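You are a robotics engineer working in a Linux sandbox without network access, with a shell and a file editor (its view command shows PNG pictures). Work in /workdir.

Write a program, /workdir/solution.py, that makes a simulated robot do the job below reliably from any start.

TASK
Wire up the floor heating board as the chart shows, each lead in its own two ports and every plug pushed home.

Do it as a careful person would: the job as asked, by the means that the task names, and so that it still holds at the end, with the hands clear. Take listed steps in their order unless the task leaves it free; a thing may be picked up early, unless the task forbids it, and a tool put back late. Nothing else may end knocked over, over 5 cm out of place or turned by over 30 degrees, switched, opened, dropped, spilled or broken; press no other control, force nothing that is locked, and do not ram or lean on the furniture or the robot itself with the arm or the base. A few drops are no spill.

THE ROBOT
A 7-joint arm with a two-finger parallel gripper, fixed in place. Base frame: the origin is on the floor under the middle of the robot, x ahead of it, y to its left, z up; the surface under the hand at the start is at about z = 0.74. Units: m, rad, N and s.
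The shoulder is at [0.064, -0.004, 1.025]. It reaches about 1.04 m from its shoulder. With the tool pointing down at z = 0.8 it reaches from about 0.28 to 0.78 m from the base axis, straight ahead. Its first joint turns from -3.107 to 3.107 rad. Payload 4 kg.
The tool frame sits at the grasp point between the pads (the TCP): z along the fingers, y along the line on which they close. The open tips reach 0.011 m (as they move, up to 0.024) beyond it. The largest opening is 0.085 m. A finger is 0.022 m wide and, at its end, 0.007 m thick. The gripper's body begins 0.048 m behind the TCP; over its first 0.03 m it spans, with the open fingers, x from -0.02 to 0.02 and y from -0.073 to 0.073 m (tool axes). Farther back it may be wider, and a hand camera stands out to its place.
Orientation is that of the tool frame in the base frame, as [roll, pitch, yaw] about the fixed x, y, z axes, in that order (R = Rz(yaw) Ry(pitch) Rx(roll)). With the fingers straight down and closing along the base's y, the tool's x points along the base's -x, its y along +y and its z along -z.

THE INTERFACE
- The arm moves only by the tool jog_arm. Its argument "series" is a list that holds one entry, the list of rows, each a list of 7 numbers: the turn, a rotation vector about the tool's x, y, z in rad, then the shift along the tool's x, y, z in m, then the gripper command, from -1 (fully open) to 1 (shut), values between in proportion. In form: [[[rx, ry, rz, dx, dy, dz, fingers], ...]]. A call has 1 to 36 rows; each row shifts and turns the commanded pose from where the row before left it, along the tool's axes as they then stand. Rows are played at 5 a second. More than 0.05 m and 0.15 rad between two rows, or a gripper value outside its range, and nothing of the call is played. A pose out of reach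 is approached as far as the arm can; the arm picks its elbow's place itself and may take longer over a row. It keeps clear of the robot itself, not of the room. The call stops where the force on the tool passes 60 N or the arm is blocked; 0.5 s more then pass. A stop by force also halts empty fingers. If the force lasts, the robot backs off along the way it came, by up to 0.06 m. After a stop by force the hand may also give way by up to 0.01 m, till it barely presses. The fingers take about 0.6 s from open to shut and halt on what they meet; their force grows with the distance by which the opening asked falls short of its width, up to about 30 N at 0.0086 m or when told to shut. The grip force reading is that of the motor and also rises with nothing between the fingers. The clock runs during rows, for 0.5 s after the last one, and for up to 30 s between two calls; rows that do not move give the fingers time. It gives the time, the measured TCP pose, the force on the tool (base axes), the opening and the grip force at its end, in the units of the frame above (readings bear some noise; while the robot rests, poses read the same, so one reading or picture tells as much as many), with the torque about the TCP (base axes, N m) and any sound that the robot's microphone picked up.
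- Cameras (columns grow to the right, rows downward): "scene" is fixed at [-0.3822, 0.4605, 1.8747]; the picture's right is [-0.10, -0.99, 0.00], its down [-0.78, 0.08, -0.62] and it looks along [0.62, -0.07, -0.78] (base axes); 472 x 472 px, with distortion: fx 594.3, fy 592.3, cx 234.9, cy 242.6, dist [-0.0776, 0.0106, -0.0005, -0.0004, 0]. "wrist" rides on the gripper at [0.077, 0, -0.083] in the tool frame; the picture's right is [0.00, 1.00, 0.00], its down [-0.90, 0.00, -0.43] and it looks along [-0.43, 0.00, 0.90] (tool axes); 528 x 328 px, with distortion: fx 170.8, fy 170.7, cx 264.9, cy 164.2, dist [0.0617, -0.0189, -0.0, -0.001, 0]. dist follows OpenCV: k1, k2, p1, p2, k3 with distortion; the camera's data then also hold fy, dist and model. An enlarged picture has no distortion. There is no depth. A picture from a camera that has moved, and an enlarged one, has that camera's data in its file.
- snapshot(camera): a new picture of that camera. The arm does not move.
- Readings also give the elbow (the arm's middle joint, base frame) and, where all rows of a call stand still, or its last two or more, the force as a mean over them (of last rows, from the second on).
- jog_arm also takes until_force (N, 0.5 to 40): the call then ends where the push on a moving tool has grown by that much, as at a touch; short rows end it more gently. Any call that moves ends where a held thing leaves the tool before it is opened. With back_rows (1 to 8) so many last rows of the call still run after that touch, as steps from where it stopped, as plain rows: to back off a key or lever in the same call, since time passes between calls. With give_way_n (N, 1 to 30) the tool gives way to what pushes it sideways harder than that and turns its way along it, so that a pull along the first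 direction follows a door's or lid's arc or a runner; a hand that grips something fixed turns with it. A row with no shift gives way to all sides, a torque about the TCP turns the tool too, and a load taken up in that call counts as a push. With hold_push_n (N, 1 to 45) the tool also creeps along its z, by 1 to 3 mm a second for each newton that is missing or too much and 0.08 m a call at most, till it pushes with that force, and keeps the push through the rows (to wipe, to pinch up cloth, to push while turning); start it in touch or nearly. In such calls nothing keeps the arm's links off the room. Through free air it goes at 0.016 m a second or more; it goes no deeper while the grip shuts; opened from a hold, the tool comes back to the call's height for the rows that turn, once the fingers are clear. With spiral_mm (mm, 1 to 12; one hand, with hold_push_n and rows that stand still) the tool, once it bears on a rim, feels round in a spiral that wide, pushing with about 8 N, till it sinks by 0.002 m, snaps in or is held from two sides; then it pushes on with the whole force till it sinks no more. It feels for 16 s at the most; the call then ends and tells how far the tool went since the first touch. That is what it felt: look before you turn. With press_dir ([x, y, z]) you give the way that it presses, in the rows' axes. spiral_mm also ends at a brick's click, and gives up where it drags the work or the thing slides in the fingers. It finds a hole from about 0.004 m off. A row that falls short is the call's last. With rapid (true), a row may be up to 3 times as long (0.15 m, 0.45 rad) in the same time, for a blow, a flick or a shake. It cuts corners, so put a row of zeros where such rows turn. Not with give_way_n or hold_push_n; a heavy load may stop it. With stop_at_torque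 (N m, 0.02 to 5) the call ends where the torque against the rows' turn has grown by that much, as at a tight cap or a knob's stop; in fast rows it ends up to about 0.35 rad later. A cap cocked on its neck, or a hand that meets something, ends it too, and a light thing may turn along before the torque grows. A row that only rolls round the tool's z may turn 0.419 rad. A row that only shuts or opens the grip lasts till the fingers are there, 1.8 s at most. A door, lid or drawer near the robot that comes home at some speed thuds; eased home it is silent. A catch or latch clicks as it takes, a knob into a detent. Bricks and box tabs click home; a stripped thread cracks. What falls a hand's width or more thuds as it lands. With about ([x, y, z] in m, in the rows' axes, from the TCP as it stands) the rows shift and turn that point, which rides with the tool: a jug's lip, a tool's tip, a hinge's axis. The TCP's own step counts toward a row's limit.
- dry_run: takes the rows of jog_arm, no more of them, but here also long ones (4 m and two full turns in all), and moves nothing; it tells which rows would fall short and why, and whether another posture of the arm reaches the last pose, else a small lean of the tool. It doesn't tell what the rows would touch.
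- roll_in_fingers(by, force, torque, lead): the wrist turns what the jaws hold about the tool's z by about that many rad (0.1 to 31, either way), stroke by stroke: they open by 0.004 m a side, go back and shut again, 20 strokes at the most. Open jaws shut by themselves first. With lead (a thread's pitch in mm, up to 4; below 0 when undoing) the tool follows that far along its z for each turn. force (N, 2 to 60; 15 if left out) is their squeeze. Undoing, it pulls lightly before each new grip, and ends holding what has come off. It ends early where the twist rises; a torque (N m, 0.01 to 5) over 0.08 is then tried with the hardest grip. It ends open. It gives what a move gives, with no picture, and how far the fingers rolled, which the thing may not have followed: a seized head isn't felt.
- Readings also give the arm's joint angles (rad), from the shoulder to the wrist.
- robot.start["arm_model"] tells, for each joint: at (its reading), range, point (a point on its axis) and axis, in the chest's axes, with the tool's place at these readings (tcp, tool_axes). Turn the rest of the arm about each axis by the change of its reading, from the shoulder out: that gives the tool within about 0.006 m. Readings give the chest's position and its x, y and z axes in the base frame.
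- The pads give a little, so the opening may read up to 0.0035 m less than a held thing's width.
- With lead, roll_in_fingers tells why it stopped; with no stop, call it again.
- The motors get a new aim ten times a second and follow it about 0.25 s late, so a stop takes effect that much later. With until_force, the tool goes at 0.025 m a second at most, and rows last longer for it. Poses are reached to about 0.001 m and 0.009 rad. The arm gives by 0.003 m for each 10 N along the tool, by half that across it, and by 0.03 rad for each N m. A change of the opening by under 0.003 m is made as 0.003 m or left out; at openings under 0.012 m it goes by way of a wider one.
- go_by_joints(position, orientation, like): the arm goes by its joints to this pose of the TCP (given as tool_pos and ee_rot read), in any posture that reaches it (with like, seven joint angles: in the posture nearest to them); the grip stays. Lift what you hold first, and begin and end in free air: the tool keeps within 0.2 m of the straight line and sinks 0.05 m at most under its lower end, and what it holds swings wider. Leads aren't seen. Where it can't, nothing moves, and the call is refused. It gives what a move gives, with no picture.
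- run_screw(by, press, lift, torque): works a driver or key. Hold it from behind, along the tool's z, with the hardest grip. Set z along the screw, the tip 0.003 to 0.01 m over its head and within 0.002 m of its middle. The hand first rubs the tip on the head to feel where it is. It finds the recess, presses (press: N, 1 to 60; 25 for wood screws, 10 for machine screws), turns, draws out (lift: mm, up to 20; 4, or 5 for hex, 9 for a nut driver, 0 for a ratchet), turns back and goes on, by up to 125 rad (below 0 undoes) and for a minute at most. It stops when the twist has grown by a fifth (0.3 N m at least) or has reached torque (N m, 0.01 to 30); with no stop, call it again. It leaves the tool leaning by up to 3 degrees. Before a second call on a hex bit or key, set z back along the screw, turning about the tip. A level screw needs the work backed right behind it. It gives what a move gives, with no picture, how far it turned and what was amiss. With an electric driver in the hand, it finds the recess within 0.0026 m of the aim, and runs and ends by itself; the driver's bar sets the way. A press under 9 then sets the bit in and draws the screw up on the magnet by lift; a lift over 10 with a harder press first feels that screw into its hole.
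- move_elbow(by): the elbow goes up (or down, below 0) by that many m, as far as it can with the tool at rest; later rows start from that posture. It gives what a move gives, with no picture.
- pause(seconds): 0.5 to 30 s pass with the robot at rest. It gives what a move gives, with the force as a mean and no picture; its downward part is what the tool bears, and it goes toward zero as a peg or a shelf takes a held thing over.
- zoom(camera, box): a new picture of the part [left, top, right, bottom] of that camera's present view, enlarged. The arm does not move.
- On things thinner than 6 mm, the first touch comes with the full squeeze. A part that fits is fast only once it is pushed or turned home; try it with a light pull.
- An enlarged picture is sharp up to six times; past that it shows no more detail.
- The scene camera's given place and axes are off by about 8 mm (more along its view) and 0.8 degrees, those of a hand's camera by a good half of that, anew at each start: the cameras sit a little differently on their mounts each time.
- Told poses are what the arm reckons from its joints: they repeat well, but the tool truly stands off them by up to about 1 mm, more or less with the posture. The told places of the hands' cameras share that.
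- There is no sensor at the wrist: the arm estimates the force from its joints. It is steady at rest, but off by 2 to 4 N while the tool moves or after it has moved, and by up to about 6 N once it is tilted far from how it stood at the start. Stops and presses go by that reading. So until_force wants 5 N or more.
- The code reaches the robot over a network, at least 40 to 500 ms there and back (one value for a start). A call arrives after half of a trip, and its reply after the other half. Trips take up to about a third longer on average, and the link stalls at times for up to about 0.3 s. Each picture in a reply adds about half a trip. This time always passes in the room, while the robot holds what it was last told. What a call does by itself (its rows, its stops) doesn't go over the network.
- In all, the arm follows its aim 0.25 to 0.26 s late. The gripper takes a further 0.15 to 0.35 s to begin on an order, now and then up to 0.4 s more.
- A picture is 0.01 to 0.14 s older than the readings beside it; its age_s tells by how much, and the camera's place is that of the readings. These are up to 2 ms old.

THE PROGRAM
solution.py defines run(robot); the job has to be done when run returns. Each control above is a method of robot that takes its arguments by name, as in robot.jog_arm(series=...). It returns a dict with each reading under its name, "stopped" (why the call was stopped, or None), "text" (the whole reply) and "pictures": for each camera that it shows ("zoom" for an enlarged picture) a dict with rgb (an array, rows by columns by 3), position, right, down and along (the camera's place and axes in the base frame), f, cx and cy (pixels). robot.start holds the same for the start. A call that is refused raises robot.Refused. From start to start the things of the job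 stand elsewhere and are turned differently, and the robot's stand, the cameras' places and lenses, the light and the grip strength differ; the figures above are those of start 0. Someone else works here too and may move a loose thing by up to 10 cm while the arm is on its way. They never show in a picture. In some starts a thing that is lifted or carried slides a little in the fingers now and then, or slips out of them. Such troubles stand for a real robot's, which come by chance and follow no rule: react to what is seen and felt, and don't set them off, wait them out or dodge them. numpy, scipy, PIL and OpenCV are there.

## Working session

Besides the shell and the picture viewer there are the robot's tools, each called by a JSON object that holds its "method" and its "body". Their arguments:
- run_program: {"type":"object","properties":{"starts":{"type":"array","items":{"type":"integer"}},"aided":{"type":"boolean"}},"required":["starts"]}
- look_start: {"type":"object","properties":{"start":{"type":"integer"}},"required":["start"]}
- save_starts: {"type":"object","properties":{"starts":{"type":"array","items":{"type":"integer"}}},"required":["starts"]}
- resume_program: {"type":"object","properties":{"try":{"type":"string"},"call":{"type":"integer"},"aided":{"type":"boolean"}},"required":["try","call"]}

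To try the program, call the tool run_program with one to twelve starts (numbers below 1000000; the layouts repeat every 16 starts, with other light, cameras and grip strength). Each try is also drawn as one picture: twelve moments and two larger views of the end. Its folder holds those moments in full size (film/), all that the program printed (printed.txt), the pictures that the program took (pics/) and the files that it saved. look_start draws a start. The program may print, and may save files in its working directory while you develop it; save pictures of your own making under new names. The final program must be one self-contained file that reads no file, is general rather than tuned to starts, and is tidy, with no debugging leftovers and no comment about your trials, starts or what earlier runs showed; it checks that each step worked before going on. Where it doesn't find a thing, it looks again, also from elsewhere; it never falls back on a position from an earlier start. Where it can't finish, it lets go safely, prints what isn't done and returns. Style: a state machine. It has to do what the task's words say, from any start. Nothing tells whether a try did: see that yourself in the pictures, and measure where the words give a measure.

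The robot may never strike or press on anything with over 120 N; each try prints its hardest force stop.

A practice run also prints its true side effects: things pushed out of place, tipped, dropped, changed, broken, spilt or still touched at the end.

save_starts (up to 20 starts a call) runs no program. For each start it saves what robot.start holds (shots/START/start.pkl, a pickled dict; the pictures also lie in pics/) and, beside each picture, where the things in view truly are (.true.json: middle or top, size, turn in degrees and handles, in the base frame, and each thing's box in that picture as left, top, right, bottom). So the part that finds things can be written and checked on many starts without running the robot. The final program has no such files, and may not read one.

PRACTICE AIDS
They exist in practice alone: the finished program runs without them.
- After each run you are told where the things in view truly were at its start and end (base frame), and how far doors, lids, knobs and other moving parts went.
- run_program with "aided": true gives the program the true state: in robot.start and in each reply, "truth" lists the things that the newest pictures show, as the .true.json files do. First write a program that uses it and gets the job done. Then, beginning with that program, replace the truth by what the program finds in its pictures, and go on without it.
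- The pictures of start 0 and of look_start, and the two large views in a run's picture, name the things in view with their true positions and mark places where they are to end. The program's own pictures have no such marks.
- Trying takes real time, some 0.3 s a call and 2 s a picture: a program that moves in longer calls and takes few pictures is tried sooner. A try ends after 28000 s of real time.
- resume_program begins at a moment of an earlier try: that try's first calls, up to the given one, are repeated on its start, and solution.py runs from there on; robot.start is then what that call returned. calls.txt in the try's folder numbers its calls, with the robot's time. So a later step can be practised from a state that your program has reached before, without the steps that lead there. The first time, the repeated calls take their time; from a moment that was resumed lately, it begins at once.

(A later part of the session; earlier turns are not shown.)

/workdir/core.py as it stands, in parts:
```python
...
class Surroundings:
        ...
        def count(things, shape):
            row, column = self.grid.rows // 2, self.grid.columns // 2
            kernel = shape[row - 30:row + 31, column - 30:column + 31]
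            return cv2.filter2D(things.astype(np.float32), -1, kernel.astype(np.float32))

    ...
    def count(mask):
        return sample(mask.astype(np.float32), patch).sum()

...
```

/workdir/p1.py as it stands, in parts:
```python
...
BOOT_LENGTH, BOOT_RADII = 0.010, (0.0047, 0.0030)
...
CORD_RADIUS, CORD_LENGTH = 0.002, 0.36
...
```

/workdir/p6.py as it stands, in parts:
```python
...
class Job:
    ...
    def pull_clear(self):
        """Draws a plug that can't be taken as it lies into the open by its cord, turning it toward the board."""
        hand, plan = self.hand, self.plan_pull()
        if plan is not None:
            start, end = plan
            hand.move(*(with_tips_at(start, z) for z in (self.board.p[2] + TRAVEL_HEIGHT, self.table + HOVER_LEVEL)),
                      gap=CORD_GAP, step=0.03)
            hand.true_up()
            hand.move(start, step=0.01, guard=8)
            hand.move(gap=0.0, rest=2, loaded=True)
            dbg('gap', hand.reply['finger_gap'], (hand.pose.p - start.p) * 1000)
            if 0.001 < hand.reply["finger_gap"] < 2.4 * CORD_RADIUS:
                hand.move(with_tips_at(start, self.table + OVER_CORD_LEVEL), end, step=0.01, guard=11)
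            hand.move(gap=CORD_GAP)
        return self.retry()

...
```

{"method": "run_program", "body": {"starts": [12,14,50003,80008]}}

```text
start 12: the program ran to its end; ended at 696 s after 432 calls; force stops 0; side effects: none; picture: runs/015_start12/film.png
truly, at the start (base frame, m): red lead middle [0.256, 0.315, 0.745]; red plug middle [0.305, 0.425, 0.749], turned -54.0 degrees; red plug middle [0.378, 0.338, 0.748], turned -51.0 degrees; blue lead middle [0.183, 0.359, 0.741]; blue plug middle [0.137, 0.475, 0.748], turned -7.0 degrees; blue plug middle [0.252, 0.457, 0.748], turned -5.0 degrees; yellow lead middle [0.264, 0.429, 0.743]; yellow plug middle [0.325, 0.535, 0.748], turned -57.0 degrees; yellow plug middle [0.386, 0.44, 0.748], turned -57.0 degrees; green lead middle [0.541, 0.052, 0.743]; green plug middle [0.555, 0.173, 0.748], turned -34.0 degrees; green plug middle [0.648, 0.111, 0.748], turned -34.0 degrees; black lead middle [0.461, 0.248, 0.743]; black plug middle [0.498, 0.365, 0.748], turned -45.0 degrees; black plug middle [0.578, 0.286, 0.748], turned -45.0 degrees
truly, at the end (base frame, m): red lead middle [0.249, 0.511, 0.765]; red plug middle [0.244, 0.654, 0.785], turned -44.0 degrees; red plug middle [0.391, 0.508, 0.785], turned -46.0 degrees; blue lead middle [0.307, 0.459, 0.77]; blue plug middle [0.29, 0.608, 0.786], turned -45.0 degrees; blue plug middle [0.456, 0.442, 0.785], turned -46.0 degrees; yellow lead middle [0.304, 0.446, 0.762]; yellow plug middle [0.336, 0.562, 0.785], turned -45.0 degrees; yellow plug middle [0.423, 0.474, 0.785], turned -45.0 degrees; green lead middle [0.482, 0.267, 0.762]; green plug middle [0.522, 0.377, 0.785], turned -45.0 degrees; green plug middle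 [0.589, 0.31, 0.785], turned -45.0 degrees; black lead middle [0.513, 0.257, 0.77]; black plug middle [0.489, 0.41, 0.785], turned -45.0 degrees; black plug middle [0.666, 0.232, 0.785], turned -45.0 degrees
All ten plugs are home.

start 14: the program ran to its end; ended at 938 s after 562 calls; force stops 0; side effects: none; picture: runs/015_start14/film.png
truly, at the start (base frame, m): red lead middle [0.219, 0.369, 0.743]; red plug middle [0.27, 0.48, 0.748], turned -52.0 degrees; red plug middle [0.339, 0.391, 0.748], turned -52.0 degrees; blue lead middle [0.045, 0.441, 0.743]; blue plug middle [0.112, 0.544, 0.748], turned -60.0 degrees; blue plug middle [0.167, 0.446, 0.748], turned -60.0 degrees; yellow lead middle [0.431, 0.185, 0.743]; yellow plug middle [0.455, 0.304, 0.748], turned -40.0 degrees; yellow plug middle [0.543, 0.235, 0.748], turned -40.0 degrees; green lead middle [0.537, 0.04, 0.743]; green plug middle [0.498, 0.156, 0.748], turned -9.0 degrees; green plug middle [0.609, 0.139, 0.748], turned -9.0 degrees; black lead middle [0.358, 0.236, 0.744]; black plug middle [0.426, 0.339, 0.748], turned -61.0 degrees; black plug middle [0.48, 0.241, 0.748], turned -60.0 degrees
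truly, at the end (base frame, m): red lead middle [0.25, 0.442, 0.762]; red plug middle [0.244, 0.584, 0.785], turned -44.0 degrees; red plug middle [0.391, 0.437, 0.785], turned -46.0 degrees; blue lead middle [0.307, 0.389, 0.767]; blue plug middle [0.29, 0.538, 0.785], turned -44.0 degrees; blue plug middle [0.456, 0.372, 0.785], turned -46.0 degrees; yellow lead middle [0.307, 0.373, 0.763]; yellow plug middle [0.336, 0.492, 0.785], turned -45.0 degrees; yellow plug middle [0.424, 0.404, 0.785], turned -45.0 degrees; green lead middle [0.48, 0.198, 0.764]; green plug middle [0.521, 0.306, 0.785], turned -45.0 degrees; green plug middle [0.589, 0.239, 0.786], turned -45.0 degrees; black lead middle [0.509, 0.205, 0.762]; black plug middle [0.488, 0.338, 0.785], turned -43.0 degrees; black plug middle [0.666, 0.161, 0.785], turned -45.0 degrees
All ten plugs are home.

start 50003: the program ran to its end; ended at 746 s after 461 calls; force stops 0; side effects: none; picture: runs/015_start50003/film.png
truly, at the start (base frame, m): red lead middle [0.241, 0.301, 0.743]; red plug middle [0.253, 0.419, 0.748], turned -38.0 degrees; red plug middle [0.358, 0.357, 0.748], turned -38.0 degrees; blue lead middle [0.065, 0.573, 0.743]; blue plug middle [0.111, 0.687, 0.748], turned -49.0 degrees; blue plug middle [0.184, 0.602, 0.748], turned -49.0 degrees; yellow lead middle [0.267, 0.307, 0.744]; yellow plug middle [0.33, 0.413, 0.748], turned -58.0 degrees; yellow plug middle [0.394, 0.308, 0.748], turned -63.0 degrees; green lead middle [0.559, 0.057, 0.743]; green plug middle [0.589, 0.175, 0.748], turned -42.0 degrees; green plug middle [0.673, 0.101, 0.748], turned -41.0 degrees; black lead middle [0.383, 0.209, 0.743]; black plug middle [0.444, 0.315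, 0.748], turned -57.0 degrees; black plug middle [0.505, 0.221, 0.748], turned -57.0 degrees
truly, at the end (base frame, m): red lead middle [0.213, 0.476, 0.766]; red plug middle [0.209, 0.619, 0.785], turned -45.0 degrees; red plug middle [0.356, 0.472, 0.785], turned -45.0 degrees; blue lead middle [0.273, 0.426, 0.762]; blue plug middle [0.255, 0.573, 0.785], turned -44.0 degrees; blue plug middle [0.421, 0.407, 0.785], turned -46.0 degrees; yellow lead middle [0.269, 0.411, 0.762]; yellow plug middle [0.301, 0.527, 0.785], turned -45.0 degrees; yellow plug middle [0.388, 0.44, 0.785], turned -45.0 degrees; green lead middle [0.446, 0.232, 0.763]; green plug middle [0.486, 0.342, 0.785], turned -45.0 degrees; green plug middle [0.553, 0.275, 0.785], turned -45.0 degrees; black lead middle [0.48, 0.224, 0.762]; black plug middle [0.454, 0.375, 0.785], turned -45.0 degrees; black plug middle [0.631, 0.197, 0.785], turned -45.0 degrees; wiring chart middle [0.574, 0.675, 0.873], turned -40.0 degrees
All ten plugs are home.

start 80008: the program ran to its end; ended at 796 s after 467 calls; force stops 0; side effects: none; picture: runs/015_start80008/film.png
truly, at the start (base frame, m): red lead middle [0.344, 0.161, 0.738]; red plug middle [0.368, 0.28, 0.748], turned -39.0 degrees; red plug middle [0.456, 0.21, 0.748], turned -39.0 degrees; blue lead middle [0.215, 0.335, 0.742]; blue plug middle [0.275, 0.441, 0.748], turned -57.0 degrees; blue plug middle [0.337, 0.348, 0.748], turned -57.0 degrees; yellow lead middle [0.393, 0.268, 0.743]; yellow plug middle [0.434, 0.384, 0.748], turned -47.0 degrees; yellow plug middle [0.511, 0.301, 0.748], turned -47.0 degrees; green lead middle [0.624, 0.011, 0.743]; green plug middle [0.722, 0.083, 0.748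], turned -81.0 degrees; green plug middle [0.74, -0.028, 0.748], turned -81.0 degrees; black lead middle [0.524, 0.142, 0.743]; black plug middle [0.609, 0.23, 0.748], turned -71.0 degrees; black plug middle [0.645, 0.124, 0.748], turned -71.0 degrees
truly, at the end (base frame, m): red lead middle [0.355, 0.406, 0.763]; red plug middle [0.35, 0.548, 0.785], turned -44.0 degrees; red plug middle [0.497, 0.401, 0.785], turned -45.0 degrees; blue lead middle [0.412, 0.354, 0.768]; blue plug middle [0.396, 0.503, 0.785], turned -45.0 degrees; blue plug middle [0.562, 0.336, 0.785], turned -45.0 degrees; yellow lead middle [0.411, 0.34, 0.762]; yellow plug middle [0.442, 0.456, 0.785], turned -45.0 degrees; yellow plug middle [0.53, 0.369, 0.785], turned -46.0 degrees; green lead middle [0.586, 0.163, 0.763]; green plug middle [0.627, 0.271, 0.785], turned -45.0 degrees; green plug middle [0.695, 0.204, 0.785], turned -45.0 degrees; black lead middle [0.622, 0.153, 0.762]; black plug middle [0.595, 0.304, 0.785], turned -45.0 degrees; black plug middle [0.772, 0.126, 0.785], turned -45.0 degrees
All ten plugs are home.
```

```bash
cd /workdir && cat > odd.sh <<'E'
#!/bin/bash
python sm.py "$@" | sed -E 's/ g0.01[56][0-9]?//g; s/ CHECK_ALL@.*//; s/ \*park.*//; s/ \*entry \[-?0\. +-?0\.\] lvl [0-9.]+ L 0.2 0.0//g' | grep -v -E '^[0-9]+ [a-z]+ [0-9] hov z-?[01]\.[0-9] p-?0\.0[0-9] s(1\.00|0\.[89][0-9]) @[0-9]+ ih -?[012]\.[0-9] [^@<]* SNAP P-?[0-9.]+/[0-9]+ @[0-9]+ seat -?[01]\.[0-9] s[0-9.]+$' | grep -v -E '^[0-9]+ [a-z]+ None hov z-?[01]\.[0-9] p-?0\.0[0-9] s(1\.00|0\.[89][0-9]) MOVE_ASIDE@[0-9]+$' | grep -v -E '^ FIND_BOARD@0 MEASURE_PORTS@[0-9]+ READ_CHART@2[0-9]$' | sed -E 's/the force on the tool changed by as much/force/g' | cut -c1-260
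E
chmod +x odd.sh; ./odd.sh 015_start12 015_start14 015_start50003 015_start80008
```

```text
== 015_start12
31 blue None hov z-0.2 p-0.01 s1.00 MOVE_ASIDE@38 *DROP 1 5 0.0161 [0.2516, 0.4495, 0.7722] < stopped in row 4: force >
173 blue 1 hov z0.0 p-0.01 s1.00 *DROP 8 16 0.0 [0.221, 0.5392, 0.8326] g0.0 SET_DOWN@184
254 black 9 hov z-0.5 p-0.01 s0.97 *DROP 4 10 0.0 [0.6106, 0.2246, 0.8308] g0.0 SET_DOWN@265
269 black 9 *entry [0. 0.] lvl 1.5 L 0.28 0.0 hov z-0.4 p-0.01 s0.98 *entry [0. 0.] lvl 1.5 L 0.28 0.0 *DROP 3 8 0.0 [0.6076, 0.2556, 0.7883] g0.0 SET_DOWN@279
283 black 9 *entry [0. 0.] lvl 1.5 L 0.36 0.0 hov z-0.3 p-0.01 s0.96 *entry [0. 0.] lvl 1.5 L 0.36 0.0 *DROP 4 7 0.0 [0.6013, 0.2642, 0.8117] g0.0 SET_DOWN@293
297 black 9 PULL_CLEAR@299 *pull 0 [-0.045 -0.211] [-0.14  -0.194] [-20. -20.   0.] g0.0068
307 black None *entry [0. 0.] lvl 1.5 L 0.52 0.24 hov z-0.7 p-0.02 s0.54 *entry [0. 0.] lvl 1.5 L 0.52 0.24 MOVE_ASIDE@314 < stopped in row 5: force >
344 green 8 hov z-0.2 p-0.01 s1.00 *DROP 4 7 0.0 [0.6335, 0.1236, 0.8121] g0.0 SET_DOWN@354
382 black 9 hov z-0.4 p-0.01 s0.99 *DROP 6 11 0.0 [0.6258, 0.1978, 0.832] g0.0 SET_DOWN@393
== 015_start14
47 green None hov z-0.6 p-0.01 s1.00 MOVE_ASIDE@54 < stopped in row 4: force >
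104 black 9 hov z-0.4 p-0.00 s0.99 *DROP 9 14 0.0 [0.6146, 0.1378, 0.8299] g0.0 SET_DOWN@115
121 black 9 *entry [0. 0.] lvl 1.5 L 0.52 0.24 hov z-0.0 p0.00 s0.81 *entry [0. 0.] lvl 1.5 L 0.52 0.24 @131 ih -1.7 0.3 1.8 p0.02 s0.76 h- P4.7/12 SNAP P1.1/11 @141 seat 0.3 s0.93
214 yellow 2 hov z-0.4 p-0.01 s1.00 *DROP 13 15 0.0 [0.3091, 0.4644, 0.8043] g0.0 SET_DOWN@225
231 yellow 4 hov z-0.5 p-0.00 s0.89 *DROP 3 7 0.0 [0.4769, 0.2656, 0.7921] g0.0 SET_DOWN@241
247 yellow 2 hov z-0.5 p0.00 s1.00 *DROP 4 7 0.0 [0.3084, 0.4704, 0.8116] g0.0 SET_DOWN@257
263 yellow 2 PULL_CLEAR@265 *pull 0 [-0.068  0.168] [-0.14   0.146] [26. 26.  0.] g0.0072
275 yellow None *entry [0. 0.] lvl 1.5 L 0.28 0.0 hov z-0.0 p-0.01 s0.91 *entry [0. 0.] lvl 1.5 L 0.28 0.0 MOVE_ASIDE@282 < stopped in row 4: force > < stopped in row 2: force > SET_DOWN@285 *spot [-0.088 -0.04 ] [-0.11 -0.01] < stopped in row 3: force > < sto
294 green 7 hov z-0.4 p-0.01 s1.00 *DROP 11 14 0.0 [0.4884, 0.2762, 0.8186] g0.0 SET_DOWN@305
311 green 8 hov z-0.6 p-0.01 s1.00 *DROP 2 7 0.016 [0.6159, 0.0743, 0.772] @324 ih -1.9 1.1 -2.8 p0.03 s1.00 h -0.2 -0.5 P10.9/18 SET_DOWN@334 *spot [-0.052 -0.187] [-0.08 -0.18] < stopped in row 8: force >
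342 green 8 hov z-0.5 p-0.00 s1.00 *DROP 3 6 0.0 [0.5573, 0.2092, 0.8172] g0.0 SET_DOWN@353
359 green 8 PULL_CLEAR@361 *pull 0 [-0.078 -0.19 ] [-0.146 -0.205] [17. 17.  0.] g0.0072
371 blue 5 hov z0.0 p-0.01 s1.00 *DROP 4 8 0.0 [0.126, 0.4429, 0.8023] g0.0 SET_DOWN@381
414 blue 1 *entry [21.  0.] lvl 1.5 L 0.2 0.0 hov z-0.3 p-0.01 s0.97 *entry [21. -0.] lvl 1.5 L 0.2 0.0 @424 ih -3.7 1.0 0.5 p0.00 s1.00 h -0.1 -0.5 P3.9/16 SNAP P-0.5/16 @435 seat 0.6 s0.93
439 yellow 2 hov z-0.1 p-0.01 s1.00 *DROP 4 7 0.0 [0.3039, 0.4732, 0.8121] g0.0 SET_DOWN@449
455 yellow 4 *entry [-34.   0.] lvl 1.5 L 0.2 0.0 hov z-0.5 p-0.00 s0.87 *entry [-34.   0.] lvl 1.5 L 0.2 0.0 @465 ih -0.3 1.3 0.7 p-0.01 s1.00 h -0.1 -0.7 P2.7/11 SNAP P0.3/13 @476 seat 1.1 s0.97
== 015_start50003
129 black 6 hov z-0.4 p-0.01 s1.00 *DROP 3 6 0.0 [0.4231, 0.3427, 0.8195] g0.0 SET_DOWN@140
146 black 6 hov z-0.6 p-0.00 s1.00 *DROP 5 7 0.0 [0.4269, 0.3435, 0.8314] g0.0 SET_DOWN@156
162 black 9 hov z-0.5 p-0.00 s0.97 < None ['heard: thud']> *DROP 5 10 0.0 [0.58, 0.1702, 0.8317] g0.0 SET_DOWN@173
179 black 9 PULL_CLEAR@181 *pull 0 [-0.076 -0.274] [-0.143 -0.256] [-21. -21.   0.] g0.0073
191 blue 5 hov z-0.5 p-0.00 s1.00 *DROP 4 8 0.0 [0.1793, 0.5968, 0.8028] g0.0 SET_DOWN@201
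260 red 3 hov z-0.5 p-0.01 s1.00 *DROP 7 11 0.0 [0.3207, 0.4364, 0.8318] g0.0 SET_DOWN@271
367 green 8 hov z-0.1 p-0.01 s1.00 *DROP 3 8 0.0 [0.6324, 0.1196, 0.7868] g0.0 SET_DOWN@377
== 015_start80008
31 blue None hov z0.6 p-0.01 s0.88 MOVE_ASIDE@38 *DROP 3 5 0.0 [0.2895, 0.3208, 0.7901] SET_DOWN@42
210 black 6 hov z-0.2 p0.00 s0.99 *DROP 5 8 0.0 [0.5643, 0.2707, 0.818] g0.0 SET_DOWN@221
227 black 6 hov z0.2 p-0.00 s0.97 *DROP 7 7 0.0 [0.5697, 0.2711, 0.8312] g0.0 SET_DOWN@237
320 blue 5 *entry [-11.  -0.] lvl 1.5 L 0.2 0.0 hov z0.9 p-0.02 s0.95 *entry [-11.  -0.] lvl 1.9 L 0.2 0.0 *DROP 9 15 0.0 [0.489, 0.3023, 0.8316] g0.0 SET_DOWN@331
337 blue 5 *entry [-0. -9.] lvl 1.5 L 0.2 0.0 hov z3.3 p0.25 s0.99 *entry [16. -0.] lvl 4.8 L 0.36 0.0 @347 ih -5.4 -0.6 -2.3 p-0.07 s1.00 h 0.1 -0.5 SET_DOWN@347 *spot [-0.049 -0.001] [-0.11  0.  ]
355 blue 5 hov z1.5 p0.05 s0.74 @365 ih -0.0 -0.4 -0.3 p0.04 s1.00 h 0.2 -0.5 P2.2/18 SNAP P-1.5/18 @377 seat 0.6 s0.98
381 green 7 hov z0.0 p-0.02 s0.99 *DROP 3 7 0.0 [0.7053, 0.0364, 0.7911] g0.0 SET_DOWN@391
395 green 7 hov z-0.2 p-0.02 s0.99 *DROP 10 16 0.0 [0.6116, 0.2025, 0.8315] g0.0 SET_DOWN@406
```

View /workdir/runs/015_start14/film.png

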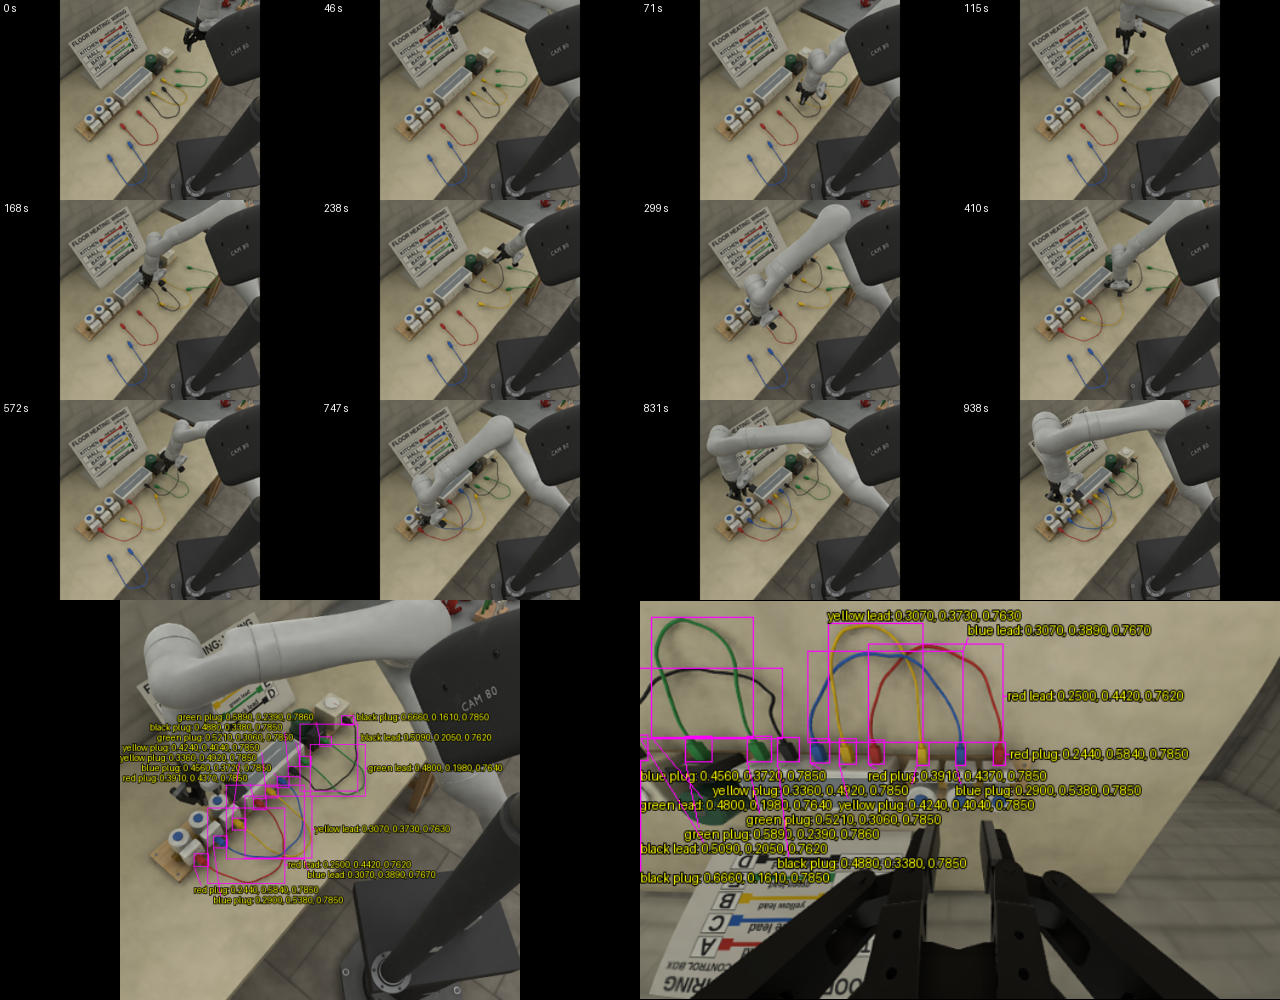

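```bash
cd /workdir && python - <<'E'
def sub(f,*pairs):
    s=open(f).read()
    for a,b in pairs:
        assert s.count(a)==1,(f,a,s.count(a))
        s=s.replace(a,b)
    open(f,'w').write(s)
sub('p6.py',
("""            if 0.001 < hand.reply["finger_gap"] < 2.4 * CORD_RADIUS:""","""            if 0.001 < hand.reply["finger_gap"] < 2 * BOOT_RADII[0]:"""),
)
E
grep -n '.\{121,\}' p?.py | grep -v 'dbg' | cut -c1-200; grep -n 'dbg' p?.py | cut -c1-90
```

```text
p4.py:14:        return np.column_stack([np.full(20, -BODY_LENGTH / 2 - behind), radius * np.cos(angles), radius * np.sin(angles)])
p4.py:143:                columns, rows = np.linspace(a[distances.argmin()], b[nearest[distances.argmin()]], 20).round().astype(int).T
p5.py:40:    return tool(box_corners((-FINGER_WIDTH / 2, -wide, FINGER_REACH), (FINGER_WIDTH / 2, wide, FINGER_REACH)))[:, 2].min()
p6.py:232:        self.hand.move(self.hand.aim.shifted(self.board.R[:, 0] * ((self.hand.pose.p - self.hand.aim.p) @ self.board.R[:, 0])),
p6.py:271:            chart = read_chart(self.look_at(self.board([0.27, y, 0.09]), self.board.heading, 0.6, 0.40, 0.15, zoom), self.board)
p6.py:288:                found[colour] = distinct(found[colour] + self.loose_plugs(maps[-1], colour))[:len(self.open_ports(colour))]
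p6.py:293:        plugs = [LoosePlug(colour, pose, self.board.local(pose.p)[:2]) for colour in wanted for _, pose in found[colour]]
p6.py:313:        near = [plug for _, plug in self.loose_plugs(table, self.colour) if np.linalg.norm(plug.p - self.plug.p) < 0.025]
p6.py:343:        if not hand.move(*(with_tips_at(tool, z) for z in (self.board.p[2] + TRAVEL_HEIGHT, self.table + HOVER_LEVEL)), step=0.03):
p6.py:371:        arrived = self.lift(over.p[2]) and self.haul(self.carrying(over), self.carrying(seat(self.board, self.port, AIM_BACK)))
p6.py:380:        guesses = [expected @ Pose(np.array([x, 0.0, 0.0]), rotation(0.0, pitch)) for x, pitch in ((0, 0), (-0.005, 0), (0.005, 0), (0, 0.25), (0, -0.25))]
p6.py:383:            plug, support = max((fit_plug([view], self.colour, guess, IN_HAND, between_pads=True) for guess in guesses), key=lambda fit: fit[1])
p6.py:406:            plug, support = fit_plug([hand.look(home.p, 3.4)], self.colour, seat(self.board, self.port, 0.003), IN_PORT, between_pads=True)
p6.py:434:            out = self.stands_out(self.look_at(home.p, self.board.heading, lean, 0.22, 0.0, 3.0), self.colour, self.port)
p6.py:449:        lean = next((lean for lean in GRASP_LEANS if hand.reaches(holding(seat(self.board, self.port, -0.02), lean))), GRASP_LEANS[-1])
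p6.py:451:        hand.move(*(with_tips_at(tool, self.board.p[2] + height) for height in (TRAVEL_HEIGHT, CARRY_HEIGHT)), step=0.03)
p6.py:482:        print("Not done: no plug is home in a port of these leads: " + ", ".join(missing) if missing else "All ten plugs are home.")
p5.py:141:        dbg('order', order, round(cost(order), 1), self.lying_on)
p6.py:47:            dbg('--', state.name, self.colour, self.port, 't', self.hand.reply['t
p6.py:105:        dbg('seated', home.local(plug.p) * 1000, support)
p6.py:138:                        dbg('*entry', (entry @ self.plug.R * 1000)[:2].round(), 
p6.py:157:                    dbg('*pull', steps, self.board.local(place.p)[:2].round(3), 
p6.py:174:            dbg('gap', hand.reply['finger_gap'], (hand.pose.p - tool.p) * 1000)
p6.py:220:            dbg('push', round(back * 1000), round(out * 1000, 1), round(force, 1
p6.py:263:        dbg('board', self.board.p, np.degrees(self.board.heading), self.hand.mou
p6.py:273:            dbg(self.wiring)
p6.py:292:            dbg(colour, ' '.join('(%.3f %.3f %d %.2f)' % (*self.board.local(p.p)
p6.py:306:            dbg('*park', self.loose.place.round(3), place.round(3), round(np.deg
p6.py:315:            dbg('*not there')
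p6.py:318:        dbg('plug', self.plug.p, np.degrees(self.plug.heading) - 90)
p6.py:335:            dbg('gap', hand.reply['finger_gap'], (hand.pose.p - start.p) * 1000)
p6.py:349:        dbg('hover', self.plug.local(plug.p) * 1000, plug.pitch, support)
p6.py:372:        dbg('gap', hand.reply['finger_gap'], 'F', hand.force, (hand.pose.p - han
p6.py:386:        dbg('in hand', slip.p * 1000, Rotation.from_matrix(slip.R).as_rotvec(), 
p6.py:387:        dbg_truth(self, expected)
p6.py:407:            dbg('*stuck', home.local(plug.p) * 1000, support)
p6.py:419:            dbg('*spot', self.board.local(plug.p)[:2].round(3), self.board.local
```

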